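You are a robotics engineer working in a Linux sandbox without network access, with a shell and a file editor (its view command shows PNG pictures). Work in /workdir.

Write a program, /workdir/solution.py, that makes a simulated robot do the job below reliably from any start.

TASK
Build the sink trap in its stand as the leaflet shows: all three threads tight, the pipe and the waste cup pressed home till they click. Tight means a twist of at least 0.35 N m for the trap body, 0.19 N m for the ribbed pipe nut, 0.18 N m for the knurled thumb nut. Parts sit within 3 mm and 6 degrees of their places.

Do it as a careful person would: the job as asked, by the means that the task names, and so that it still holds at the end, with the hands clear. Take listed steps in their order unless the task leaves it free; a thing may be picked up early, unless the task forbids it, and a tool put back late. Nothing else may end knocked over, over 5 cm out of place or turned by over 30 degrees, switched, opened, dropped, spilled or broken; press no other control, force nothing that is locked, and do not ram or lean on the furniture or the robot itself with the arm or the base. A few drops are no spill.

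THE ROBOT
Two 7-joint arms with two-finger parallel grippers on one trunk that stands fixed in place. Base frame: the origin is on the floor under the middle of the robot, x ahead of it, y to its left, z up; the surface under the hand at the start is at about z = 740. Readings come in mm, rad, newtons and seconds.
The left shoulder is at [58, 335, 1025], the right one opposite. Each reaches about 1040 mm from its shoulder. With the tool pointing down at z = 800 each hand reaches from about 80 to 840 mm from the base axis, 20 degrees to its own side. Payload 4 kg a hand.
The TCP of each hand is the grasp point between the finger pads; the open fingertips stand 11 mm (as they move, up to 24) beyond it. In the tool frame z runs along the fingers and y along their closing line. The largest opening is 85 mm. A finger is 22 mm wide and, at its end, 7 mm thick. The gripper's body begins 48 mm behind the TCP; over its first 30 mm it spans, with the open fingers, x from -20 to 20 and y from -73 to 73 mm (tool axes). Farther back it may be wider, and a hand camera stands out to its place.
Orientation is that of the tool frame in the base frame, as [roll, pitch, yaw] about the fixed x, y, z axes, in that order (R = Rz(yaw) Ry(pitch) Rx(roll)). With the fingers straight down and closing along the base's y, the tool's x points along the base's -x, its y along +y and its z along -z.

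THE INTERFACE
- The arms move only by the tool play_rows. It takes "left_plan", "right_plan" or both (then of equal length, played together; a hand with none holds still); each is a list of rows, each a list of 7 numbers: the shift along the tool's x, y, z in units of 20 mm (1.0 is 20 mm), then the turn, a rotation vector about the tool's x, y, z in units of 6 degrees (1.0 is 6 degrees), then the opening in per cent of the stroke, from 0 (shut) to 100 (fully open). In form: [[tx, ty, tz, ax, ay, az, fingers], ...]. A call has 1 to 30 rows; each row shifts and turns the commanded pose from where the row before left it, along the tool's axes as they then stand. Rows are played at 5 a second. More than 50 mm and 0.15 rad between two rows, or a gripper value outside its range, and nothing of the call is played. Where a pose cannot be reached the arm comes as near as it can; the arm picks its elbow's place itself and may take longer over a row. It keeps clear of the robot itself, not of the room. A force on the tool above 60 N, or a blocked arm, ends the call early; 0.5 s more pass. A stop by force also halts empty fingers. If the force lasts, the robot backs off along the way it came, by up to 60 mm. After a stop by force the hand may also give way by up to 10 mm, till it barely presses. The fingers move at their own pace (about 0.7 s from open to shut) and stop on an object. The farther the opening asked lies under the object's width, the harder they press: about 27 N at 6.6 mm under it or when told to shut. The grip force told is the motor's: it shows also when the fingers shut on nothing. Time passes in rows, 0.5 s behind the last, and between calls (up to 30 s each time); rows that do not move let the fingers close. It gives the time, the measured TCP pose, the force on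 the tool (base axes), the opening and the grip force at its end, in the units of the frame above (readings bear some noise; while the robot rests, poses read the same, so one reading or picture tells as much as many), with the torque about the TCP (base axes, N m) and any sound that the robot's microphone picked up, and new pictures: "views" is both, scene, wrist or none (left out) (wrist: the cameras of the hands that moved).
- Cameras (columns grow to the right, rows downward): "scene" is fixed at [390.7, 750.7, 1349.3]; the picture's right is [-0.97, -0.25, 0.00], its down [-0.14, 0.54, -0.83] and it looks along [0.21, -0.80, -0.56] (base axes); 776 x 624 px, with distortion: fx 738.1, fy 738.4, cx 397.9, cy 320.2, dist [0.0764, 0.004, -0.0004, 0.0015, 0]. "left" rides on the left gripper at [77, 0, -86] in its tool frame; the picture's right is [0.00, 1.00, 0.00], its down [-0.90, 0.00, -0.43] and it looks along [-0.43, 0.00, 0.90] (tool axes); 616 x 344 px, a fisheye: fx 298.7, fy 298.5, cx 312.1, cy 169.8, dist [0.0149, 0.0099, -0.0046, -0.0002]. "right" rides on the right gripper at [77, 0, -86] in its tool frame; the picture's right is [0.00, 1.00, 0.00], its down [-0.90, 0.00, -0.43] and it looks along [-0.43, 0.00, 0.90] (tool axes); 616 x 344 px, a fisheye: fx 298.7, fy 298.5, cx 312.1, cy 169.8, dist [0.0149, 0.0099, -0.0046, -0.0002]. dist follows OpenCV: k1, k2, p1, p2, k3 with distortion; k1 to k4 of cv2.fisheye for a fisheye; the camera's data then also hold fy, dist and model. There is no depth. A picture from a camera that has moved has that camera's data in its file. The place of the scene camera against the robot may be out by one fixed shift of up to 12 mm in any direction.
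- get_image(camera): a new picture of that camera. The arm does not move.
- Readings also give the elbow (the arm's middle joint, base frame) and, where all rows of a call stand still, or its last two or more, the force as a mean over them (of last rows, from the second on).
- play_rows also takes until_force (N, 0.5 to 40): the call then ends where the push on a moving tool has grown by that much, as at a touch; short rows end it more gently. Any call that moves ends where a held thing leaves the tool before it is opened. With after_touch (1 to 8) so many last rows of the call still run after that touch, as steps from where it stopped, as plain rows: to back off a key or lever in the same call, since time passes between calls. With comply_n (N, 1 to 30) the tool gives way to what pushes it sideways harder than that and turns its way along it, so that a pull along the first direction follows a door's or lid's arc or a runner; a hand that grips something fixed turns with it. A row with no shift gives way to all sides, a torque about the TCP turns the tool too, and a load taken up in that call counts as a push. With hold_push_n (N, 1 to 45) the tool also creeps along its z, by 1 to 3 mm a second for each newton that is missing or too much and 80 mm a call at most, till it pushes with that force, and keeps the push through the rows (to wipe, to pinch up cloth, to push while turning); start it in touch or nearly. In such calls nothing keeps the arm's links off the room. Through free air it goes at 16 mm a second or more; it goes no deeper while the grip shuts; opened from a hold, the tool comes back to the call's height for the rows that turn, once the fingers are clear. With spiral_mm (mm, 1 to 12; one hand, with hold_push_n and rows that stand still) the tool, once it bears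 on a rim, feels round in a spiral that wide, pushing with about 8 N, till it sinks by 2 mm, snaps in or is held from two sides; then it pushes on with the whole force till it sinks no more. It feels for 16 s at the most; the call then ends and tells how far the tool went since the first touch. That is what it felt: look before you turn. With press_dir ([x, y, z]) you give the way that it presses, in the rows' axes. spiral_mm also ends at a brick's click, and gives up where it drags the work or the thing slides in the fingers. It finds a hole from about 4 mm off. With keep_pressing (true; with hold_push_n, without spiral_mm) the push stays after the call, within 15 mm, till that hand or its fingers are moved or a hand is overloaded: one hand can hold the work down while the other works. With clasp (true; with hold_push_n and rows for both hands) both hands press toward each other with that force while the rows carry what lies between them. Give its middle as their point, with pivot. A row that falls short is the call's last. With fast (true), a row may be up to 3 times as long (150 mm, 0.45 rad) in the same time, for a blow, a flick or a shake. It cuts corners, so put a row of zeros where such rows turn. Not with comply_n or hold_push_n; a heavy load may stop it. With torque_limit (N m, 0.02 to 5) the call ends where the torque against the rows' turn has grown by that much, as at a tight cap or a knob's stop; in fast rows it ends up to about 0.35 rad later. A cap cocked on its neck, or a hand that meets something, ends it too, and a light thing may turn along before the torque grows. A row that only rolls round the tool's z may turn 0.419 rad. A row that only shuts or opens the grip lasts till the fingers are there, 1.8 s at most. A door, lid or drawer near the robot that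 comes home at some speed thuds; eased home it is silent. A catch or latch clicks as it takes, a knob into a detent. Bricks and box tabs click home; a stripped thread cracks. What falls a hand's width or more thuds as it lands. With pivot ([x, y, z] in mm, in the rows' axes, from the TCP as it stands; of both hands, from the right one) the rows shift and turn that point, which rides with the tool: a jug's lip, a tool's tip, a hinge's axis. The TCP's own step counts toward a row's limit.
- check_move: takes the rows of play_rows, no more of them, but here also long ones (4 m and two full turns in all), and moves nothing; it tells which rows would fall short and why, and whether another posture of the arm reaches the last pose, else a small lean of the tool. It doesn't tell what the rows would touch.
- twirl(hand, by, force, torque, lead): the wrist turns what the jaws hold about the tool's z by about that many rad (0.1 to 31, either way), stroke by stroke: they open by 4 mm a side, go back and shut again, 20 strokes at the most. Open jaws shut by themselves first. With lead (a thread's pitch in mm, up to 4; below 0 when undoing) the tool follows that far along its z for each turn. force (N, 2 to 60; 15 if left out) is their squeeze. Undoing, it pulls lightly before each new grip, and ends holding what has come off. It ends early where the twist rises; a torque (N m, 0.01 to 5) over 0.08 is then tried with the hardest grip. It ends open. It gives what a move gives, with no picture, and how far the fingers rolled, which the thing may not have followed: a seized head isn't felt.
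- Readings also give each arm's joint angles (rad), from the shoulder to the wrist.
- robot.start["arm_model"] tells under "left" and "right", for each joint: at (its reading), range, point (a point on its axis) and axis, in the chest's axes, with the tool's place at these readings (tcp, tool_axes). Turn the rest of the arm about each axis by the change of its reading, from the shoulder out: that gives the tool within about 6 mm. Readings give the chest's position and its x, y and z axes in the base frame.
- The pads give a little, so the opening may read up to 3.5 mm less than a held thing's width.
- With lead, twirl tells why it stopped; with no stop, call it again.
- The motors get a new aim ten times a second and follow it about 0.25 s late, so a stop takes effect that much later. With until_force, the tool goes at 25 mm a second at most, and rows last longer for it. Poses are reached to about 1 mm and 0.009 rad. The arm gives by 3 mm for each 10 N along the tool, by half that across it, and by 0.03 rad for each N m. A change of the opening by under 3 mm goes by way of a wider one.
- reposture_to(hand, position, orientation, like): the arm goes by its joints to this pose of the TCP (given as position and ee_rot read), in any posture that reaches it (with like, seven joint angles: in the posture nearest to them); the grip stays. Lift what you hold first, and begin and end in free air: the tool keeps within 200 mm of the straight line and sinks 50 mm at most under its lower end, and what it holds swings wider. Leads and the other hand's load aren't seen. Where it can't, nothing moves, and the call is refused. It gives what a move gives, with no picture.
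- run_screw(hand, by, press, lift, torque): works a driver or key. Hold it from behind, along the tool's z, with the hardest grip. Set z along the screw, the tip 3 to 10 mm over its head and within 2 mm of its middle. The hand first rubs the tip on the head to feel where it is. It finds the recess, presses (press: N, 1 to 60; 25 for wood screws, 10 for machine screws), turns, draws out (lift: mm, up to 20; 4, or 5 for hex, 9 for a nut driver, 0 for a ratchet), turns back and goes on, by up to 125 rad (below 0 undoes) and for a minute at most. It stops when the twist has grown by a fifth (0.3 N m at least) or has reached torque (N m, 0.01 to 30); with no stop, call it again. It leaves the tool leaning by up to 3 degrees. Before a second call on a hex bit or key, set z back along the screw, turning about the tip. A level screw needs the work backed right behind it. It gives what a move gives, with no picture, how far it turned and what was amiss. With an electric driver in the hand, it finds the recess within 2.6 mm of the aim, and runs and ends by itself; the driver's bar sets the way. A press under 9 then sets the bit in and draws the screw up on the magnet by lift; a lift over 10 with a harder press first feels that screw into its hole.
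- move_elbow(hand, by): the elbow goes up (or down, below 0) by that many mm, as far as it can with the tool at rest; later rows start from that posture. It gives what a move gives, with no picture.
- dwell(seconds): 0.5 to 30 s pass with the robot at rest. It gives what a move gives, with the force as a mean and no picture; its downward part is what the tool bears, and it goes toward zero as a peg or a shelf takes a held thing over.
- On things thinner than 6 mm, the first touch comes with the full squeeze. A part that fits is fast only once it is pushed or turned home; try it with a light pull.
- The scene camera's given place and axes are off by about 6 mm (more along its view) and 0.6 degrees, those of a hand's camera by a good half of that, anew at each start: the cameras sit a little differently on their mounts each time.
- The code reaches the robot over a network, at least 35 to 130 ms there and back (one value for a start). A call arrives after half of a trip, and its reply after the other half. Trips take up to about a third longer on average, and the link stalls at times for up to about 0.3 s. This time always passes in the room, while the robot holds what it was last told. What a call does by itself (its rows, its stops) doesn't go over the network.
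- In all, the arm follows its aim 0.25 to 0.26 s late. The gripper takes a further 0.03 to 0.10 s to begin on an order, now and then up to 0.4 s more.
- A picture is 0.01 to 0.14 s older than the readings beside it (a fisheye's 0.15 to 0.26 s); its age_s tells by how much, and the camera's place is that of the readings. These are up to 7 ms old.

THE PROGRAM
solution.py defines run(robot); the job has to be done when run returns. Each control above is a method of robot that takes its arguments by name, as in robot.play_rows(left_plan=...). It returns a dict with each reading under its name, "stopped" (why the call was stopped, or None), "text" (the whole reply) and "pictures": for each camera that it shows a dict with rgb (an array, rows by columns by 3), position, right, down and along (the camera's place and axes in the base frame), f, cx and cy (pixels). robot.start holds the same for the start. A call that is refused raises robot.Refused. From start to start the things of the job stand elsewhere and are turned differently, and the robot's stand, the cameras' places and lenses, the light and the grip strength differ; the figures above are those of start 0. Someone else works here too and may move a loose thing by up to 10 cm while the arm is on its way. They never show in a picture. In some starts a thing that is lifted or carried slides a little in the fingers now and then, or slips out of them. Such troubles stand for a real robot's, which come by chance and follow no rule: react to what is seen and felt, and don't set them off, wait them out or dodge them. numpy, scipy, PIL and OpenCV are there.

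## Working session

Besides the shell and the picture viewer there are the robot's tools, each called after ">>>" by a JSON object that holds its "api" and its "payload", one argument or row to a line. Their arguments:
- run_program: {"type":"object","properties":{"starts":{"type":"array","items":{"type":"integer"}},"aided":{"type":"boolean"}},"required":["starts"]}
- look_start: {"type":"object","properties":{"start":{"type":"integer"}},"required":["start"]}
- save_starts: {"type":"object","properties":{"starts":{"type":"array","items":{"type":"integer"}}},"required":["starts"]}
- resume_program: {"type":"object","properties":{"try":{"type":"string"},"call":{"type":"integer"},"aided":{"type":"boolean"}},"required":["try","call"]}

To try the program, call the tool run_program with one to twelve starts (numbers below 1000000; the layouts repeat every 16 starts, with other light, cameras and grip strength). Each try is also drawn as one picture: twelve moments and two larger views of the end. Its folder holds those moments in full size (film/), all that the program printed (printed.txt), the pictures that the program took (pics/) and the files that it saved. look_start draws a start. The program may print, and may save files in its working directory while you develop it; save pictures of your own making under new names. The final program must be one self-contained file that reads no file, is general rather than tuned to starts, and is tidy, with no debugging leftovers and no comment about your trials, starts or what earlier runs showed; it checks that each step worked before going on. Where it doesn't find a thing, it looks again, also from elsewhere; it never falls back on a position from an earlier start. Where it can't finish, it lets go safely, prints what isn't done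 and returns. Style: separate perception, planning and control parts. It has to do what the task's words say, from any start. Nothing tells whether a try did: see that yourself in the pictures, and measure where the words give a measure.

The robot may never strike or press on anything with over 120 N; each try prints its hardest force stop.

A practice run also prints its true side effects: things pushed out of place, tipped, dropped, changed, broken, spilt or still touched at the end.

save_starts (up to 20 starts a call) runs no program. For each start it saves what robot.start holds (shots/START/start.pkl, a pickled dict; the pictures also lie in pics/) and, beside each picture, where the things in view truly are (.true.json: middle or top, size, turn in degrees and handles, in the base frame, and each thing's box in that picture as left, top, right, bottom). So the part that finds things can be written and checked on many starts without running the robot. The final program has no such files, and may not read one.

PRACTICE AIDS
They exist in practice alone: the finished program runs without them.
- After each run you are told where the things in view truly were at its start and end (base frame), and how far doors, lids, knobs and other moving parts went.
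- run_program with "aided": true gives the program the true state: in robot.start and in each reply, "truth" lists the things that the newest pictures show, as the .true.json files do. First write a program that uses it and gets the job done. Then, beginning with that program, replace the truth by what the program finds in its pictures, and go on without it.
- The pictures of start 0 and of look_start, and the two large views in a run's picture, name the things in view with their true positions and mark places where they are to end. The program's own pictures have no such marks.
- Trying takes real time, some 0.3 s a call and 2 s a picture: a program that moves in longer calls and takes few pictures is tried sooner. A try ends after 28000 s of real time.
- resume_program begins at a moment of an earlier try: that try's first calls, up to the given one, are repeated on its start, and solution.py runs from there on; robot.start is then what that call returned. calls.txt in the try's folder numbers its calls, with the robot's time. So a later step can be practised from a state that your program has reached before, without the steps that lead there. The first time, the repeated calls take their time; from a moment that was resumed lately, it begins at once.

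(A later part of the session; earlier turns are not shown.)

```bash
cd /workdir; cat src/a_head.py src/c_geom.py src/d_parts.py
```

```text
"""Builds the sink trap in its stand.

Parts of this file: the parts' shapes, geometry, perception, planning, control, the job.
Lengths are in mm, angles in degrees and forces in newtons, all in the base frame.
"""
import heapq
import itertools
from dataclasses import dataclass, field, replace
from functools import cache, cached_property

import cv2
import numpy as np
from scipy import ndimage
from scipy.optimize import linear_sum_assignment
from scipy.spatial.transform import Rotation

UP = np.array([0.0, 0.0, 1.0])


class Trouble(Exception):
    """A step did not come out as planned."""


# ---------------------------------------------------------------- geometry

def unit(v):
    v = np.asarray(v, float)
    return v / np.maximum(np.linalg.norm(v, axis=-1, keepdims=True), 1e-9)


def turn(rotvec):
    """The rotation matrix of a rotation vector in degrees."""
    return cv2.Rodrigues(np.radians(np.asarray(rotvec, float)))[0]


def heading(angle):
    a = np.radians(angle)
    return np.stack([np.cos(a), np.sin(a), np.zeros_like(a)], -1)


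def bearing(v):
    return float(np.degrees(np.arctan2(v[1], v[0])))


def wrap(angle, period=360.0):
    return (angle + period / 2) % period - period / 2


def angle_between(a, b):
    return float(np.degrees(np.arccos(np.clip(unit(a) @ unit(b), -1, 1))))


def swing(a, b):
    """The shortest rotation that takes direction a to direction b."""
    normal = np.cross(a, b)
    if np.linalg.norm(normal) < 1e-9:
        normal = np.cross(a, [1.0, 0.3, 0.0])
    return turn(unit(normal) * angle_between(a, b))


FINGERS_DOWN = np.diag([-1.0, 1.0, -1.0])


@dataclass(frozen=True)
class Pose:
    """A hand's pose: fingers down, turned by yaw (not wrapped), then leaned towards `lean`."""
    p: np.ndarray
    yaw: float
    lean: tuple = (0.0, 0.0)

    @cached_property
    def R(self):
        return turn([self.lean[1], -self.lean[0], 0]) @ turn(UP * self.yaw) @ FINGERS_DOWN

    @staticmethod
    def of(p, R, near_yaw):
        lean = unit(R[:2, 2]) * angle_between(R[:, 2], -UP)
        flat = turn([lean[1], -lean[0], 0]).T @ R @ FINGERS_DOWN
        return Pose(np.array(p, float), near_yaw + wrap(bearing(flat[:, 0]) - near_yaw), tuple(lean))

    def moved(self, shift):
        return replace(self, p=self.p + shift)

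    def backed(self, distance):
        return self.moved(-self.R[:, 2] * distance)

    def at_height(self, z):
        return self.moved(UP * (z - self.p[2]))

    def turned(self, angle, about):
        """Turned about the upright through a point."""
        R = turn(UP * angle)
        return Pose(about + R @ (self.p - about), self.yaw + angle, tuple(R[:2, :2] @ self.lean))

    def towards(self, other, share):
        lean = np.add(self.lean, np.subtract(other.lean, self.lean) * share)
        return Pose(self.p + (other.p - self.p) * share, self.yaw + (other.yaw - self.yaw) * share, tuple(lean))


def finger_reach(opening):
    """How far the fingertips stand beyond the TCP: they swing forward as they close."""
    return 57.15 * np.sqrt(1 - ((opening / 2 - 5) / 57.15) ** 2) - 32.5


@dataclass(frozen=True)
class Place:
    """Where a thing is: the middle of its foot and its axes, z being the leaflet's up."""
    p: np.ndarray
    R: np.ndarray = field(default_factory=lambda: np.eye(3))

    @property
    def axis(self):
        return self.R[:, 2]

    @property
    def tilt(self):
        return angle_between(self.axis, UP)

    @property
    def yaw(self):
        return bearing(self.R[:, 0])

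    def at(self, height):
        return self.p + self.axis * height

    def moved(self, shift):
        return Place(self.p + shift, self.R)

    def turned(self, R, about):
        return Place(about + R @ (self.p - about), R @ self.R)


def from_frame(frame, points):
    return np.asarray(points, float) @ frame.R.T + frame.p


def into_frame(frame, points):
    return (np.asarray(points, float) - frame.p) @ frame.R


def carried_by(frame, place):
    return Place(from_frame(frame, place.p), frame.R @ place.R)


def relative_to(frame, place):
    return Place(into_frame(frame, place.p), frame.R.T @ place.R)


class Lathe:
    """A solid of revolution. Its profile, (radius, height), runs up the outside and down the inside."""
    GRAIN, BORDER = 0.25, 12.0

    def __init__(self, profile, frame=None, band=()):
        self.profile = np.array(profile, float)
        self.frame = frame or Place(np.zeros(3))
        self.band = band
        self.high = self.profile.max(0) + self.BORDER
        self.low = np.array([0.0, self.profile[:, 1].min() - self.BORDER])
        solid = np.zeros(np.rint((self.high - self.low) / self.GRAIN).astype(int)[::-1] + 1, np.uint8)
        cv2.fillPoly(solid, [np.rint((self.profile - self.low) / self.GRAIN * 16).astype(np.int32)], 1, shift=4)
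        outside, inside = (ndimage.distance_transform_edt(solid == v) for v in (0, 1))
        self.field = (outside - np.maximum(inside - 1, 0)) * self.GRAIN

    def distance(self, points):
        q = into_frame(self.frame, points)
        flat = np.stack([np.hypot(q[..., 0], q[..., 1]), q[..., 2]], -1)
        near = np.clip(flat, self.low, self.high)
        cell = np.rint((near - self.low) / self.GRAIN).astype(int)
        return self.field[cell[..., 1], cell[..., 0]] + np.linalg.norm(flat - near, axis=-1)

    def edges(self, eye, spacing):
        """The rims and the outline as seen from `eye`: points, steps along them, and the way out of the solid."""
        eye, found = into_frame(self.frame, eye), []
        sides = np.roll(self.profile, -1, 0) - self.profile
        faces = unit(sides)[:, ::-1] * [1, -1]
        for (r, h), below, above in zip(self.profile, np.roll(faces, 1, 0), faces):
            a = np.linspace(0, 360, int(2 * np.pi * r / spacing), endpoint=False)
            sight = np.stack([heading(a) @ eye - r, np.full(len(a), eye[2] - h)], 1)
            outline = (sight @ below) * (sight @ above) < 0
            out = (heading(a) * (below + above)[0] + UP * (below + above)[1]) * outline[:, None]
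            rim = np.stack([heading(a) * r + UP * h, heading(a + 90), out], 1)
            found.append(rim[outline | (below @ above < 0.4)])
        for (r, h), inward in zip(self.band, (UP, -UP)):
            a = np.linspace(0, 360, int(2 * np.pi * r / spacing), endpoint=False)
            found.append(np.stack([heading(a) * r + UP * h, heading(a + 90), np.tile(inward, (len(a), 1))], 1))
        for start, side, (out, up) in zip(self.profile, sides, faces):
            cosine = (out * start[0] + up * (start[1] - eye[2])) / max(out * np.hypot(*eye[:2]), 1e-6)
            if out > 0.1 and abs(cosine) < 0.98:
                count = int(np.linalg.norm(side) / spacing)
                line = np.array([[start + side * (k + 0.5) / count, unit(side), (out, up)] for k in range(count)])
                for a in bearing(eye) + np.degrees(np.arccos(cosine)) * np.array([-1, 1]):
                    found.append(line.reshape(-1, 3, 2) @ np.array([heading(a), UP]))
        points, along, out = np.vstack(found).swapaxes(0, 1)
        return from_frame(self.frame, points), along @ self.frame.R.T * spacing, out @ self.frame.R.T

    def circle(self, radius, height):
        return from_frame(self.frame, heading(np.arange(0, 360, 15)) * radius + UP * height)

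    @cached_property
    def hulls(self):
        """Convex sets of points whose pictures together cover the outline."""
        return [np.vstack([self.circle(*a), self.circle(*b)])
                for a, b in zip(self.profile, self.profile[1:]) if b[1] > a[1]]

    @cached_property
    def bore(self):
        """The two ends of the hole that goes right through, if there is one."""
        top = self.profile[self.profile[:, 1] == self.profile[:, 1].max()][-1]
        return [self.circle(*top), self.circle(*self.profile[-1])] if self.profile[:, 0].min() > 0 else []


class Block:
    """A box between two corners."""
    bore = ()

    def __init__(self, low, high):
        self.middle, self.half = np.add(low, high) / 2, np.abs(np.subtract(high, low)) / 2

    def distance(self, points):
        gap = np.abs(points - self.middle) - self.half
        return np.linalg.norm(np.maximum(gap, 0), axis=-1) + np.minimum(gap.max(-1), 0)

    def edges(self, eye, spacing):
        """The level edges, short of the rounded corners."""
        points, tangents = [], []
        for k, side, top in itertools.product((0, 1), (-1, 1), (-1, 1)):
            along = np.eye(3)[k]
            steps = np.arange(12 - self.half[k], self.half[k] - 12, 1.5 * spacing)
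            points.append(self.middle + self.half * (side * np.eye(3)[1 - k] + top * UP) + np.outer(steps, along))
            tangents.append(np.tile(along, (len(steps), 1)))
        return np.vstack(points), np.vstack(tangents) * spacing, np.vstack(tangents) * 0

    def skin(self, spacing):
        counts = np.ceil(2 * self.half / spacing).astype(int) + 1
        grid = np.stack(np.meshgrid(*(np.linspace(-1, 1, n) for n in counts)), -1).reshape(-1, 3)
        return self.middle + self.half * grid[np.abs(grid).max(1) > 0.999]

    @cached_property
    def hulls(self):
        return [self.skin(40)]


# ---------------------------------------------------------------- the parts and the hand

@dataclass(frozen=True, eq=False)
class Part:
    name: str
    colour: str
    pieces: tuple

    @cached_property
    def height(self):
        return self.skin[:, 2].max()

    @cached_property
    def radius(self):
        return self.pieces[0].profile[:, 0].max()

    def distance(self, place, points):
        local = into_frame(place, points)
        return np.min([piece.distance(local) for piece in self.pieces], 0)

    @property
    def round(self):
        return self not in (STAND, BODY)

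    @property
    def is_seal(self):
        return self.height < 8

    @cached_property
    def skin(self):
        return np.unique(np.vstack([hull for piece in self.pieces for hull in piece.hulls]).round(3), axis=0)

    @cached_property
    def span(self):
        """How far it reaches from its middle."""
        return np.linalg.norm(self.skin - UP * self.height / 2, axis=1).max()

    def middle(self, place):
        return place.at(self.height / 2)

    def lowest(self, place):
        return from_frame(place, self.skin)[:, 2].min()

    def highest(self, place):
        return from_frame(place, self.skin)[:, 2].max()


OUTLET = Place(np.array([0.0, 0.0, 31.0]), turn([0, 90, 0]))
STAND = Part("stand", "brown", (
    Lathe([(41, 20), (41, 42.5), (39.5, 44), (28.5, 44), (27.5, 20)]), Block((-75, -65, 0), (75, 65, 20))))
BOWL = Part("bowl", "white", (
    Lathe([(0, 0), (24, 0), (27, 3), (27, 41), (29.7, 46), (29.7, 50), (23.7, 50), (23.7, 62), (20.4, 62),
           (20.4, 5), (0, 5)]),))
BOWL_SEAL = Part("bowl seal", "black", (
    Lathe([(27, 0), (28.3, 0.6), (28.9, 2), (28.3, 3.5), (26.8, 4), (25.1, 3.5), (24.5, 2), (25.1, 0.6)]),))
BODY = Part("trap body", "white", (
    Lathe([(28.6, 0), (28.6, 50.5), (24, 56.2), (19.2, 56.2), (19.2, 68), (16.6, 68), (16.6, 43), (25, 43), (25, 0)]),
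    Lathe([(16, 22), (16, 49.5), (13.5, 49.5), (13.5, 22)], OUTLET)))
PIPE = Part("inlet pipe", "white", (
    Lathe([(15.5, 0), (15.5, 78), (13.3, 78), (13.3, 0)], band=[(15.8, 68), (15.8, 70.4)]),))
PIPE_SEAL = Part("pipe seal", "red", (Lathe([(19.4, 0), (19.4, 5), (18.6, 6), (16.5, 6), (16.5, 0)]),))
PIPE_NUT = Part("pipe nut", "white", (
    Lathe([(24.5, 0), (24.5, 17.8), (23.2, 19.3), (16.3, 19.3), (16.3, 17.5), (20.8, 17.5), (20.8, 0)]),))
CUP = Part("waste cup", "grey", (
    Lathe([(19.4, 0), (19.4, 21.5), (28.6, 28.4), (28.6, 40.3), (21.8, 40.3), (21.8, 43), (19.9, 43), (19.9, 28),
           (15.7, 20), (15.7, 0)]),
    Lathe([(0, 25), (3, 25), (3, 47), (1.5, 48.5), (0, 48.5)])))
GASKET = Part("sink gasket", "blue", (
    Lathe([(28.7, 0), (28.7, 4), (28.2, 4.5), (23.6, 4.5), (23.2, 4), (23.2, 0)]),))
FLANGE = Part("waste flange", "grey", (
    Lathe([(0, 0), (17, 0), (19.3, 12), (29.6, 12), (29.6, 13.6), (27.7, 15), (18.5, 15), (16.8, 12.5), (16, 1.8),
           (0, 1.8)]),))
THUMB_NUT = Part("thumb nut", "grey", (
    Lathe([(0, 0), (9.6, 0), (9.6, 3.5), (6.2, 7), (6.2, 14), (14.3, 19.5), (14.3, 29.2), (13, 31), (0, 31)]),))
DRYING_BOARD = Part("drying board", "green", (Block((-155, -410, 0), (155, 410, 7)),))
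PARTS = (STAND, BOWL, BOWL_SEAL, BODY, PIPE, PIPE_SEAL, PIPE_NUT, CUP, GASKET, FLANGE, THUMB_NUT)
LYING = {CUP: 72, FLANGE: 45, THUMB_NUT: 78}


def finger_blocks(opening):
    """The moving parts of a hand, in the tool frame."""
    tip, inner = finger_reach(opening), opening / 2
    return [Block((-half, side * near, tip - back), (half, side * far, tip - front))
            for side in (-1, 1)
            for half, near, far, front, back in [(11, inner, inner + 8, 0, 18), (11, inner, inner + 14, 18, 40),
                                                 (14, inner - 1, inner + 26, 40, 56),
                                                 (20, inner / 2 + 2, inner / 2 + 50, 56, 85)]]


HAND_BLOCKS = [Block((-38, -38, -230), (38, 38, -75)), Block((-52, -15, -118), (-33, 15, -75)),
               Block((38, -17, -135), (99, 17, -76)), Block((35, -48, -160), (77, 48, -135)),
               Block((-20, -62, -95), (20, 62, -60))]


@dataclass(frozen=True)
class Room:
    """The table with its drying board and the walls, placed by the board's middle, and the leaflet."""
    middle: np.ndarray
    leaflet: Place

    TABLE_Z, BOARD_Z, RIB_Z = 740.0, 747.0, 754.0
    BOARD = np.array([155.0, 410.0])
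    TABLE = np.array([[-415.0, -595.0], [385.0, 595.0]])
    RIBS = {BOWL_SEAL: (50, 160), PIPE_SEAL: (90, -150), GASKET: (-5, -270)}
    LEAFLET = Block((0, -212, -200), (305, 212, 0))

    def ground(self, points):
        """The height of what things stand on."""
        flat = points[..., :2] - self.middle
        height = np.where((np.abs(flat) < self.BOARD).all(-1), self.BOARD_Z, self.TABLE_Z)
        for seal, rib in self.RIBS.items():
            height = np.where((np.abs(flat - rib) < (seal.radius + 5, 6)).all(-1), self.RIB_Z, height)
        return height

    def on_table(self, points, border=0):
        flat = points[..., :2] - self.middle
        return ((flat > self.TABLE[0] + border) & (flat < self.TABLE[1] - border)).all(-1)

    def rest(self, part, R, middle):
        """The part, turned by R, lowered to the ground with its middle over a point."""
        place = Place(np.array([*middle[:2], 0.0]) - R[:, 2] * part.height / 2, R)
        skin = from_frame(place, part.skin)
        return place.moved(UP * (self.ground(skin) - skin[:, 2]).max())

    def distance(self, points):
        """How far points are from the leaflet and the walls."""
        flat = points[..., :2] - self.middle
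        walls = np.minimum(flat[..., 1] - self.TABLE[0, 1], self.TABLE[1, 0] - flat[..., 0])
        return np.minimum(walls, self.LEAFLET.distance(into_frame(self.leaflet, points)))
```

```bash
cd /workdir; cat src/e_view.py src/f_find.py
```

```text
# ---------------------------------------------------------------- perception: pictures

class Mount:
    """How a hand's camera really sits, against its given place: a shift and a turn in its own axes."""

    def __init__(self):
        self.set(np.zeros(6))

    def set(self, error):
        self.error, self.place = error, Place(error[:3], turn(error[3:]))


class View:
    """One picture of a hand's camera."""

    def __init__(self, picture, mount, tool, opening):
        self.rgb = np.asarray(picture["rgb"], np.uint8)
        axes = np.array([picture["right"], picture["down"], picture["along"]], float).T
        self.given = Place(np.array(picture["position"], float), Rotation.from_matrix(axes).as_matrix())
        self.focal = np.array([picture["f"], picture.get("fy", picture["f"])], float)
        self.centre = np.array([picture["cx"], picture["cy"]], float)
        self.dist = np.array(picture["dist"], float)
        self.mount, self.tool, self.opening = mount, tool, opening
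        self.size = np.array(self.rgb.shape[1::-1])

    @property
    def camera(self):
        return carried_by(self.given, self.mount.place)

    def bend(self, angle):
        k, square = self.dist, angle * angle
        return angle * (1 + square * (k[0] + square * (k[1] + square * (k[2] + square * k[3]))))

    def project(self, points):
        q = into_frame(self.camera, points)
        off = np.hypot(q[..., 0], q[..., 1]) + 1e-9
        bent = self.bend(np.minimum(np.arctan2(off, q[..., 2]), 1.45))
        return self.centre + self.focal * q[..., :2] * (bent / off)[..., None]

    def sample(self, image, pixels, smooth=True):
        """The image's values at these pixels, and zero outside it."""
        flat = np.asarray(pixels, np.float32).reshape(-1, 2)
        padded = np.pad(flat, ((0, -len(flat) % 512), (0, 0))).reshape(-1, 512, 2)
        values = cv2.remap(image, padded, None, cv2.INTER_CUBIC if smooth else cv2.INTER_NEAREST)
        return values.reshape(-1, *image.shape[2:])[:len(flat)].reshape(pixels.shape[:-1] + image.shape[2:])

    def on_plane(self, frame):
        """Where the line of sight of every second pixel meets the frame's x-y plane, in that frame."""
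        flat = (np.indices(self.size).T[::2, ::2] + 0.5 - self.centre) / self.focal
        table = np.linspace(0, 1.45, 200)
        angle = np.interp(np.linalg.norm(flat, axis=-1, keepdims=True), self.bend(table), table)
        camera = relative_to(frame, self.camera)
        rays = np.dstack([unit(flat) * np.sin(angle), np.cos(angle)]) @ camera.R.T
        return camera.p + rays * (camera.p[2] / np.maximum(-rays[..., 2:], 1e-3))

    def paint(self, hulls, frame):
        """The pixels covered by convex sets of points given in a frame."""
        mask = np.zeros(self.rgb.shape[:2], np.uint8)
        pixels = np.rint(self.project(from_frame(frame, np.vstack(hulls))) * 8).astype(np.int32)
        for corners in np.split(pixels, np.cumsum([len(hull) for hull in hulls])[:-1]):
            cv2.fillConvexPoly(mask, cv2.convexHull(corners), 1, shift=3)
        return mask

    def outline(self, part, place):
        """The pixels that a part covers."""
        mask = np.zeros(self.rgb.shape[:2], np.uint8)
        for piece in part.pieces:
            solid = self.paint(piece.hulls, place)
            if piece.bore:
                solid[self.paint(piece.bore[:1], place) & self.paint(piece.bore[1:], place) > 0] = 0
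            mask |= solid
        return mask

    @cached_property
    def usable(self):
        """1 where neither the hand's own fingers nor the lens's dark corners are in the way."""
        hidden = self.paint([block.skin(15) for block in finger_blocks(self.opening)], self.tool)
        rows, columns = np.indices(hidden.shape)
        hidden[np.hypot(columns - self.size[0] / 2, rows - self.size[1] / 2) > 0.53 * self.size[0]] = 1
        hidden[[0, -1]] = hidden[:, [0, -1]] = 1
        return 1 - cv2.dilate(hidden, np.ones((5, 5), np.uint8))

    @cached_property
    def tints(self):
        """How red, blue and bright each pixel is; the green board sets the white balance and the exposure."""
        light = np.log(cv2.GaussianBlur(self.rgb.astype(np.float32), (0, 0), 0.7) + 8)
        red, blue, bright = light[..., 0] - light[..., 1], light[..., 2] - light[..., 1], light[..., 1]
        board = (red < -0.24) & (blue < -0.04) & (blue > -0.42) & (bright > 4)
        if board.sum() < 1500:
            return red - 0.02, blue + 0.05, bright - np.median(bright) + 0.2
        return (red - np.clip(np.median(red[board]) + 0.39, -0.1, 0.1),
                blue - np.clip(np.median(blue[board]) + 0.17, -0.15, 0.1), bright - np.median(bright[board]))

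    def likeness(self, colour):
        """How much each pixel looks like the colour, from -1 to 1; 0 where it does not tell."""
        red, blue, bright = self.tints
        green, wood = -0.92 * red - 0.4 * blue, 0.55 * red - 0.83 * blue
        lit, tests = 1, {
            "green": [(green, 0.15, 0.3), (blue, 0.1, 0)],
            "blue": [(blue, 0.05, 0.3)],
            "red": [(red, 0.15, 0.5), (blue + 0.3 * red, -0.25, -0.05)],
            "brown": [(wood, 0.36, 0.52), (red, 0.1, 0.25)],
        }.get(colour)
        if colour == "black":
            groove = cv2.morphologyEx(bright, cv2.MORPH_BLACKHAT, np.ones((19, 19), np.uint8))
            tests = [(bright, -0.3, -0.6), (groove, 0.25, 0.65), (green, 0.42, 0.3)]
        elif tests is None:
            lit = np.clip((bright + 1.2) / 0.5, 0, 1)
            tests = [(green, 0.27, 0.13), (wood, 0.24, 0.12), (blue, 0.25, 0.15), (red, 0.4, 0.3)]
            tests += {"white": [(np.maximum(bright, -0.6), -1, 0.3)],
                      "grey": [(np.minimum(bright, 0.6), 1.2, 0.2)]}.get(colour, [])
        return (np.minimum.reduce([ramp(*test) for test in tests]) * lit * self.usable).astype(np.float32)


def ramp(values, low, high):
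    """-1 at `low` and 1 at `high`."""
    return np.clip((values - low) / (high - low), 0, 1) * 2 - 1


# ---------------------------------------------------------------- perception: fitting a shape to edges

STANDS_OUT_BY = {"white": (0, 0, 1), "black": (0, -1, 0), "red": (1, -1, 0), "blue": (0, -1, 1)}


@dataclass
class Edges:
    """Points on a model's edges, as a view shows them. Where `sided`, the normal points off the part."""
    points: np.ndarray
    pixels: np.ndarray
    normals: np.ndarray
    sided: np.ndarray
    weights: np.ndarray


def visible_edges(view, part, place, others=(), spacing=2.5):
    eye = view.camera.p
    found = [piece.edges(into_frame(place, eye), spacing) for piece in part.pieces]
    points, along, out = (np.vstack(column) @ place.R.T for column in zip(*found))
    points = points + place.p
    keep = view.sample(view.usable, view.project(points), smooth=False) > 0
    steps = np.geomspace(0.8, 110, 45)[:, None]
    for thing, where in [(part, place), *others]:
        sight = points[keep, None] + steps * unit(eye - points[keep])[:, None]
        keep[keep] = thing.distance(where, sight).min(1, initial=1) > -0.2
    points, pixels = points[keep], view.project(points[keep])
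    along = (view.project(points + along[keep] / 10) - pixels) * 10
    normals = unit(along)[:, ::-1] * [1, -1]
    outward = ((view.project(points + out[keep] / 10) - pixels) * normals).sum(1)
    return Edges(points, pixels, normals * np.where(outward < 0, -1, 1)[:, None], outward != 0,
                 np.minimum(np.linalg.norm(along, axis=1) / 3, 1))


def edge_peaks(view, edges, colour, reach):
    """Along each normal: the offsets (pixels) at which the picture has edges, and their strength, 0 to 1."""
    offsets = np.arange(-reach - 1.5, reach + 2, 0.5)
    line = edges.pixels[:, None] + offsets[:, None] * edges.normals[:, None]
    aside = edges.normals[:, None, ::-1] * [1.2, -1.2]
    shades = np.sqrt(sum(view.sample(view.rgb, line + k * aside).astype(float) for k in (-1, 0, 1)) / 3 + 25)
    change = shades[:, 2:] - shades[:, :-2]
    slope = np.linalg.norm(change, axis=-1)
    before, here, after = slope[:, :-2], slope[:, 1:-1], slope[:, 2:]
    shift = np.clip((after - before) / np.maximum(4 * here - 2 * before - 2 * after, 1e-6), -0.5, 0.5)
    strength = np.where((here > before) & (here >= after), here ** 2 / (here ** 2 + 0.5 ** 2), 0)
    wrong_way = edges.sided[:, None] & (change[:, 1:-1] @ STANDS_OUT_BY.get(colour, (0, 0, 0)) > 0)
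    return offsets[2:-2] + shift / 2, strength * np.where(wrong_way, 0.25, 1) * edges.weights[:, None]


def edge_rates(view, edges, about, axes):
    """How far each edge point moves along its normal for a shift (mm) and a turn (degrees) about a point."""
    pull = np.stack([((view.project(edges.points + d) - edges.pixels) * edges.normals).sum(1) / 0.05
                     for d in np.eye(3) * 0.05], 1)
    return np.hstack([pull @ axes, np.radians(np.cross(edges.points - about, pull)) @ axes])


def agreement(offsets, strength, expected, width):
    return strength * np.exp(-0.5 * ((offsets - expected[..., None]) / width) ** 2)


def best_guess(offsets, strength, rates, spread, count=2500):
    """The one of many trial moves that puts most of the model's edges on edges of the picture."""
    reach, some = offsets.shape[1] / 4, slice(None, None, 1 + len(rates) // 400)
    table, rates = ndimage.maximum_filter1d(strength[some], 3, axis=1), rates[some]
    table = np.pad(ndimage.gaussian_filter1d(table, 1.5, axis=1), ((0, 0), (1, 1))).astype(np.float32)
    chance, best = np.random.default_rng(0), np.zeros(len(spread))
    for scale in (1.0, 0.4):
        trials = np.vstack([best, best + chance.normal(size=(count, len(spread))) * spread * scale])
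        cells = np.clip((trials @ rates.T + reach) * 2 + 1, 0, table.shape[1] - 1).astype(int)
        best = trials[table[np.arange(len(table)), cells].sum(1).argmax()]
    return best


@dataclass
class Fit:
    place: Place
    edges: float
    length: float


def fit_edges(views, part, place, spread, others=(), axes=np.eye(3), mount=None, search=True):
    """Moves a part's model till its edges lie on those in the pictures.

    `spread` tells how far off the given place may be: mm along, then degrees about, the three `axes`.
    With `mount`, the error of that camera mount is fitted too.
    """
    spread = np.array([*spread, *([3, 3, 3, 0.4, 0.4, 0.4] if mount else [])], float)
    moved = np.concatenate([np.zeros(6), mount.error if mount else []])
    for reach, widths in [(16 if search else 6, (2.0, 1.5)), (6, (1.5, 1.2, 1.0)), (3, (0.9, 0.8, 0.7))]:
        about, found = part.middle(place), []
        for view in views:
            edges = visible_edges(view, part, place, others)
            if len(edges.points):
                rates = edge_rates(view, edges, about, axes)
                if mount:
                    rates = np.hstack([rates, -edge_rates(view, edges, view.camera.p, view.camera.R)])
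                found.append((*edge_peaks(view, edges, part.colour, reach), rates, edges.weights))
        if not found:
            return Fit(place, 0.0, 0)
        offsets, strength, rates, length = (np.concatenate(column) for column in zip(*found))
        step = best_guess(offsets, strength, rates, spread) if reach > 6 else np.zeros(len(spread))
        for width in np.repeat(widths, 2):
            weights = agreement(offsets, strength, rates @ step, width)
            total = weights.sum(1)
            aim = (weights * offsets).sum(1) / (total + 1e-9)
            weighted = rates.T * np.minimum(total, 1) * 0.3
            step = np.linalg.solve(weighted @ rates + np.diag(spread ** -2), weighted @ aim - moved / spread ** 2)
        place, moved = place.turned(turn(axes @ step[3:6]), about).moved(axes @ step[:3]), moved + step
        if mount:
            mount.set(moved[6:])
    return Fit(place, agreement(offsets, strength, rates @ step, 0.8).max(1).sum() / length.sum(), length.sum())


# ---------------------------------------------------------------- perception: finding things on the table

def table_grid(low, high, step, z):
    xs, ys = (np.arange(a, b, step) for a, b in zip(low, high))
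    return np.stack(np.broadcast_arrays(xs[:, None], ys, z), -1).astype(float)


def seen_as(views, colour, points):
    """From -1 to 1: whether the views show that colour at these points."""
    votes = sum(view.sample(view.likeness(colour), view.project(points), False) for view in views)
    return np.clip(votes, -1, 1)


def find_room(views):
    """Places the board and the leaflet, and takes the cameras' mounts roughly from the board's edges."""
    grid = table_grid((250, -750), (1050, 750), 2.5, Room.BOARD_Z)
    size = tuple(int(n) for n in Room.BOARD[::-1] * 2 / 2.5)
    cover = cv2.boxFilter(seen_as(views, "green", grid), -1, size, borderType=cv2.BORDER_CONSTANT)
    if cover.max() < 0.3:
        raise Trouble("the drying board is not in sight")
    rough = Place(np.array([*grid[np.unravel_index(cover.argmax(), cover.shape)][:2], Room.TABLE_Z]))
    fits = [fit_edges([view for view in views if view.mount is mount], DRYING_BOARD, rough,
                      (3, 3, 0.5, 0.05, 0.05, 0.1), mount=mount) for mount in {view.mount for view in views}]
    middle = np.mean([fit.place.p for fit in fits], 0)
    return Room(middle[:2], find_leaflet(views, middle))


def refit_room(views, room):
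    board = Place(np.array([*room.middle, Room.TABLE_Z]))
    return replace(room, middle=fit_edges(views, DRYING_BOARD, board, (2, 2, 0.5, 0.05, 0.05, 0.1)).place.p[:2])


def fit_mount(views, room, seal, place, others):
    """Fits a camera's mount to its pictures of a seal. Returns the seal's place, or None if they do not agree."""
    mount, near = views[0].mount, neighbours(seal, place, others)
    before, place = mount.error, room.rest(seal, np.eye(3), place.p)
    for _ in range(2):
        place = fit_edges(views, seal, place, (3, 3, 0.3, 0.3, 0.3, 0.01), near, mount=mount).place
    scores = [fit_edges([view], seal, place, [0.1] * 6, near, search=False).edges for view in views]
    trace("  mount", before, mount.error, place.p, np.array(scores))  #dev
    if sorted(scores)[1] > 0.45:
        return place
    mount.set(before)
    return None


def find_leaflet(views, board):
    """The leaflet's sheet: pale just inside its lower edges, and not so just outside."""
    across, up = np.linspace(-200, 200, 21), np.linspace(10, 70, 7)
    inside = [(6, y, 0) for y in across] + [(x, y, 0) for x in up for y in (-206, 206)]
    outside = [(-4, y, 7) for y in across] + [(x, y, 0) for x in up for y in (-216, 216)]
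    places = [Place(board + (x, y, 0), turn(UP * yaw) @ turn([0, -60, 0]))
              for x in range(170, 205, 5) for y in range(-200, 201, 5) for yaw in range(-6, 7, 2)]
    pale = seen_as(views, "pale", np.array([from_frame(place, inside + outside) for place in places]))
    return places[np.argmax(pale @ np.repeat([1, -1], len(inside)))]


class Evidence:
    """What some views say about where each colour is, leaving out all that is known to be something else."""

    def __init__(self, views, room, known=()):
        self.views, self.room, self.open, self.made = views, room, [], {}
        for view in views:
            sheet = np.abs(view.on_plane(room.leaflet)[..., :2] - room.LEAFLET.middle[:2])
            bare = room.on_table(view.on_plane(Place(UP * room.TABLE_Z)), 8)
            bare &= ~(sheet < room.LEAFLET.half[:2] + 6).all(-1)
            bare = cv2.resize(bare.astype(np.uint8), tuple(view.size), interpolation=cv2.INTER_NEAREST)
            for part, place in known:
                bare &= view.outline(part, place) == 0
            self.open.append(bare)

    def maps(self, colour):
        if colour not in self.made:
            self.made[colour] = [np.minimum(view.likeness(colour), bare) for view, bare in zip(self.views, self.open)]
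        return self.made[colour]

    def heat(self, colour, grid):
        """How well the views agree that something of this colour is just over the ground."""
        ground, layers = self.room.ground(grid), []
        for rise in (3, 12, 24):
            points = np.dstack([grid[..., :2], ground + rise])
            seen = np.array([view.sample(image, view.project(points))
                             for view, image in zip(self.views, self.maps(colour))])
            layers.append(np.where(seen < 0, 2 * seen, seen).sum(0) / (np.abs(seen).sum(0) + 1))
        return cv2.GaussianBlur(np.max(layers, 0), (0, 0), 0.6)

    def match(self, part, turns, spot, radius):
        """For each way the part may be turned: the best place near the spot and the area (mm2) that it explains."""
        shifts = table_grid((-radius,) * 2, (radius + 1,) * 2, 2.0, 0).reshape(-1, 3)
        shifts = shifts[np.linalg.norm(shifts, axis=1) <= radius]
        maps, results = self.maps(part.colour), []
        for R in turns:
            place, total = self.room.rest(part, R, spot), np.zeros(len(shifts))
            for view, image in zip(self.views, maps):
                middle = part.middle(place)
                pixel = view.project(middle)
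                if (pixel < -20).any() or (pixel > view.size + 20).any():
                    continue
                mask = view.outline(part, place)
                x, y, w, h = cv2.boundingRect(mask)
                moves = view.project(middle + shifts) - pixel
                pad = int(np.abs(moves).max()) + 2
                if w and h:
                    window = cv2.warpAffine(image, np.float32([[1, 0, pad - x], [0, 1, pad - y]]),
                                            (w + 2 * pad, h + 2 * pad))
                    sums = cv2.matchTemplate(window, mask[y:y + h, x:x + w].astype(np.float32), cv2.TM_CCORR)
                    total += view.sample(sums, moves + pad) * pixel_size(view, middle) ** 2
            results.append((total.max(), self.room.rest(part, R, spot + shifts[total.argmax()])))
        return sorted(results, key=lambda result: -result[0])

    def cover(self, part, place):
        """The area that the part explains there, and what share of its outline that is."""
        area = whole = 0.0
        for view, image, bare in zip(self.views, self.maps(part.colour), self.open):
            mask = view.outline(part, place) > 0
            area += image[mask].sum() * pixel_size(view, place.p) ** 2
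            whole += (view.usable * bare)[mask].sum() * pixel_size(view, place.p) ** 2
        return area, area / max(whole, 200)


def pixel_size(view, point):
    return np.linalg.norm(point - view.camera.p) / view.focal[0]


def resting_turns(part):
    """The ways in which a part can lie on the table."""
    if part is STAND:
        return [turn(UP * yaw) for yaw in range(0, 180, 12)]
    if part.is_seal:
        return [np.eye(3)]
    rolls = [turn(UP * roll) for roll in (range(0, 360, 30) if part is BODY else [0])]
    turns = [turn([0, tilt, 0]) @ roll for tilt in (0, 180) for roll in rolls]
    tilt = LYING.get(part, 90)
    sides = [turn(UP * roll) for roll in ((75, 180, 285) if part is BODY else [0])]
    return turns + [turn(UP * yaw) @ turn([0, tilt, 0]) @ side for yaw in range(0, 360, 24) for side in sides]


@dataclass
class Sighting:
    place: Place
    area: float
    share: float
    edges: float

    @property
    def sure(self):
        return self.edges > 0.52 and self.share > 0.15

    @property
    def worth(self):
        return max(self.area, 0) * (0.25 + self.edges)


def settle(evidence, part, place, others=()):
    """Fits a part closely from a rough place."""
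    tilt = 2 if part is STAND else 7
    fit = fit_edges(evidence.views, part, place, (2.5, 2.5, 2.5, tilt, tilt, 0.1 if part.round else 8), others)
    return Sighting(fit.place, *evidence.cover(part, fit.place), fit.edges)


def best_sighting(evidence, part, matches, others=(), tries=3):
    """The best of the closely fitted matches, trying some that differ in how the part lies."""
    tried = []
    for area, place in matches:
        if len(tried) < tries and area > 0.6 * matches[0][0] and all(
                angle_between(place.axis, other.axis) > 40 for other in tried):
            tried.append(place)
    return max((settle(evidence, part, place, others) for place in tried or [matches[0][1]]),
               key=lambda sighting: sighting.worth)


def find_alike(evidence, parts, colour, grid):
    """Finds parts of one colour within a grid on the table; those not seen are left out."""
    heat, blobs = evidence.heat(colour, grid) * evidence.room.on_table(grid, 15), []
    while len(blobs) < len(parts) + 3 and heat.max() > (0.25 if colour == "pale" else 0.0):
        spot = grid[np.unravel_index(heat.argmax(), heat.shape)]
        matches = {part: evidence.match(part, resting_turns(part), spot, int(part.span)) for part in parts}
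        likeliest = max(parts, key=lambda part: matches[part][0][0])
        area, place = matches[likeliest][0]
        blobs.append({part: best_sighting(evidence, part, rough) for part, rough in matches.items()
                      if rough[0][0] > max(0.7 * area, 50)})
        skin = (from_frame(place, likeliest.skin) - grid[0, 0])[:, 1::-1] / (grid[1, 0, 0] - grid[0, 0, 0])
        taken = cv2.fillConvexPoly(np.zeros(heat.shape, np.uint8), cv2.convexHull(np.int32(skin)), 1)
        heat[(cv2.dilate(taken, np.ones((7, 7))) > 0) | (np.linalg.norm(grid - spot, axis=-1) < 12)] = -1
    worth = np.array([[blob[part].worth if part in blob else 0 for blob in blobs] for part in parts])
    return {parts[i]: blobs[k][parts[i]]
            for i, k in zip(*linear_sum_assignment(np.sqrt(worth), maximize=True)) if worth[i, k] > 0}


def find_parts(views, room, parts, known=()):
    """Finds these parts anywhere on the table, the large ones first so that they explain their pixels."""
    grid, found = table_grid(room.middle + room.TABLE[0], room.middle + room.TABLE[1], 4.0, 0), {}
    for colour in ("pale", "brown", "blue", "red", "black"):
        alike = [part for part in parts if colour == ("pale" if part.colour in ("white", "grey") else part.colour)]
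        if alike:
            evidence = Evidence(views, room, [*known, *found.items()])
            seen = find_alike(evidence, alike, colour, grid)
            for part in alike: trace("  found", part.name, seen.get(part))  #dev
            found.update({part: sighting.place for part, sighting in seen.items() if sighting.sure})
    return found


def find_again(views, room, part, place, others):
    """The part's exact place if it is still about there, else None. One that stands flat is set on the ground."""
    evidence, near = Evidence(views, room, others), neighbours(part, place, others)
    guesses = [place]
    if part in (PIPE, PIPE_NUT):
        guesses.append(place.turned(turn(place.R[:, 1] * 180), part.middle(place)))
    seen = max((settle(evidence, part, guess, near) for guess in guesses), key=lambda sighting: sighting.edges)
    trace("  again", part.name, seen)  #dev
    if not seen.sure or fit_edges(views[-1:], part, seen.place, [0.3] * 6, near, search=False).edges < 0.45:
        return None
    level = swing(seen.place.axis, UP if seen.place.tilt < 90 else -UP)
    flat = room.rest(part, level @ seen.place.R, part.middle(seen.place))
    if angle_between(flat.axis, seen.place.axis) < 4 and np.linalg.norm(flat.p - seen.place.p) < 3:
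        fit = fit_edges(views, part, flat, (2, 2, 0.2, 0.2, 0.2, 0.1 if part.round else 2), near, search=False)
        if fit.edges > seen.edges - 0.04:
            return fit.place
    return seen.place


def neighbours(part, place, others):
    return [(other, where) for other, where in others
            if np.linalg.norm(other.middle(where) - part.middle(place)) < other.span + part.span + 30]


def find_upright(view, part, place, others):
    """The exact place of a part that stands upright at a known height, or None if it is not about there."""
    fit = fit_edges([view], part, place, (3, 3, 0.3, 0.3, 0.3, 0.1 if part.round else 5), others)
    trace("  upright", part.name, fit.place.p - place.p, "yaw %.1f edges %.2f/%.0f" % (wrap(fit.place.yaw - place.yaw), fit.edges, fit.length))  #dev
    return fit.place if fit.edges > 0.45 else None


def find_seated(view, part, place, others):
    fit = fit_edges([view], part, place, (2, 2, 2, 4, 4, 0.1 if part.round else 3), others)
    trace("  seated", part.name, fit.place.p - place.p, "tilt %.1f edges %.2f/%.0f" % (fit.place.tilt, fit.edges, fit.length))  #dev
    return fit.place if fit.edges > 0.45 else None


def find_in_hand(view, part, hold):
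    """Where a held part really is in the tool's frame, or None if it is not seen there."""
    if part.is_seal:
        return find_held_seal(view, part, hold)
    spread = (2.5, 0.4, 2.5, 0.7, 5, 0.1 if part.round else 3)
    fit = fit_edges([view], part, carried_by(view.tool, hold), spread, axes=view.tool.R)
    if fit.edges < 0.5:
        fit = max((fit_edges([view], part, carried_by(view.tool, guess), spread, axes=view.tool.R)
                   for guess in slid(part, hold)), key=lambda other: other.edges)
    trace("  in hand", part.name, relative_to(view.tool, fit.place).p - hold.p, np.degrees(Rotation.from_matrix(relative_to(view.tool, fit.place).R @ hold.R.T).as_rotvec()), "edges %.2f" % fit.edges)  #dev
    return relative_to(view.tool, fit.place) if fit.edges > 0.42 else None


def slid(part, hold):
    """Ways in which a part may have shifted between the fingers."""
    return [hold.turned(turn([0, tip, 0]), part.middle(hold)).moved([x, 0, z])
            for x, z in [(0, 0), (6, 0), (-6, 0), (0, 6), (0, -6)] for tip in (0, -14, 14)]


def find_held_seal(view, part, hold):
    """A squeezed seal is an oval; its two ends show how far it has slid across the fingers."""
    xs = np.arange(-60, 60, 0.25)
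    line = [[part.middle(hold) + (x, y, -x * hold.axis[0] / hold.axis[2]) for y in (-1.5, 0, 1.5)] for x in xs]
    seen = view.sample(view.likeness(part.colour), view.project(from_frame(view.tool, line))).mean(1)
    seen = ndimage.gaussian_filter1d(seen, 8)
    score, slide, end = max((np.interp([slide - end, slide + end], xs, seen).sum(), slide, end)
                            for slide in np.arange(-12, 12, 0.25)
                            for end in np.arange(1.05, 1.45, 0.01) * part.radius)
    trace("  in hand", part.name, "score %.2f slide %.1f end %.1f" % (score, slide, end))  #dev
    return hold.moved([slide, 0, 0]) if score > 0.3 and abs(slide) > 1.2 else hold
```

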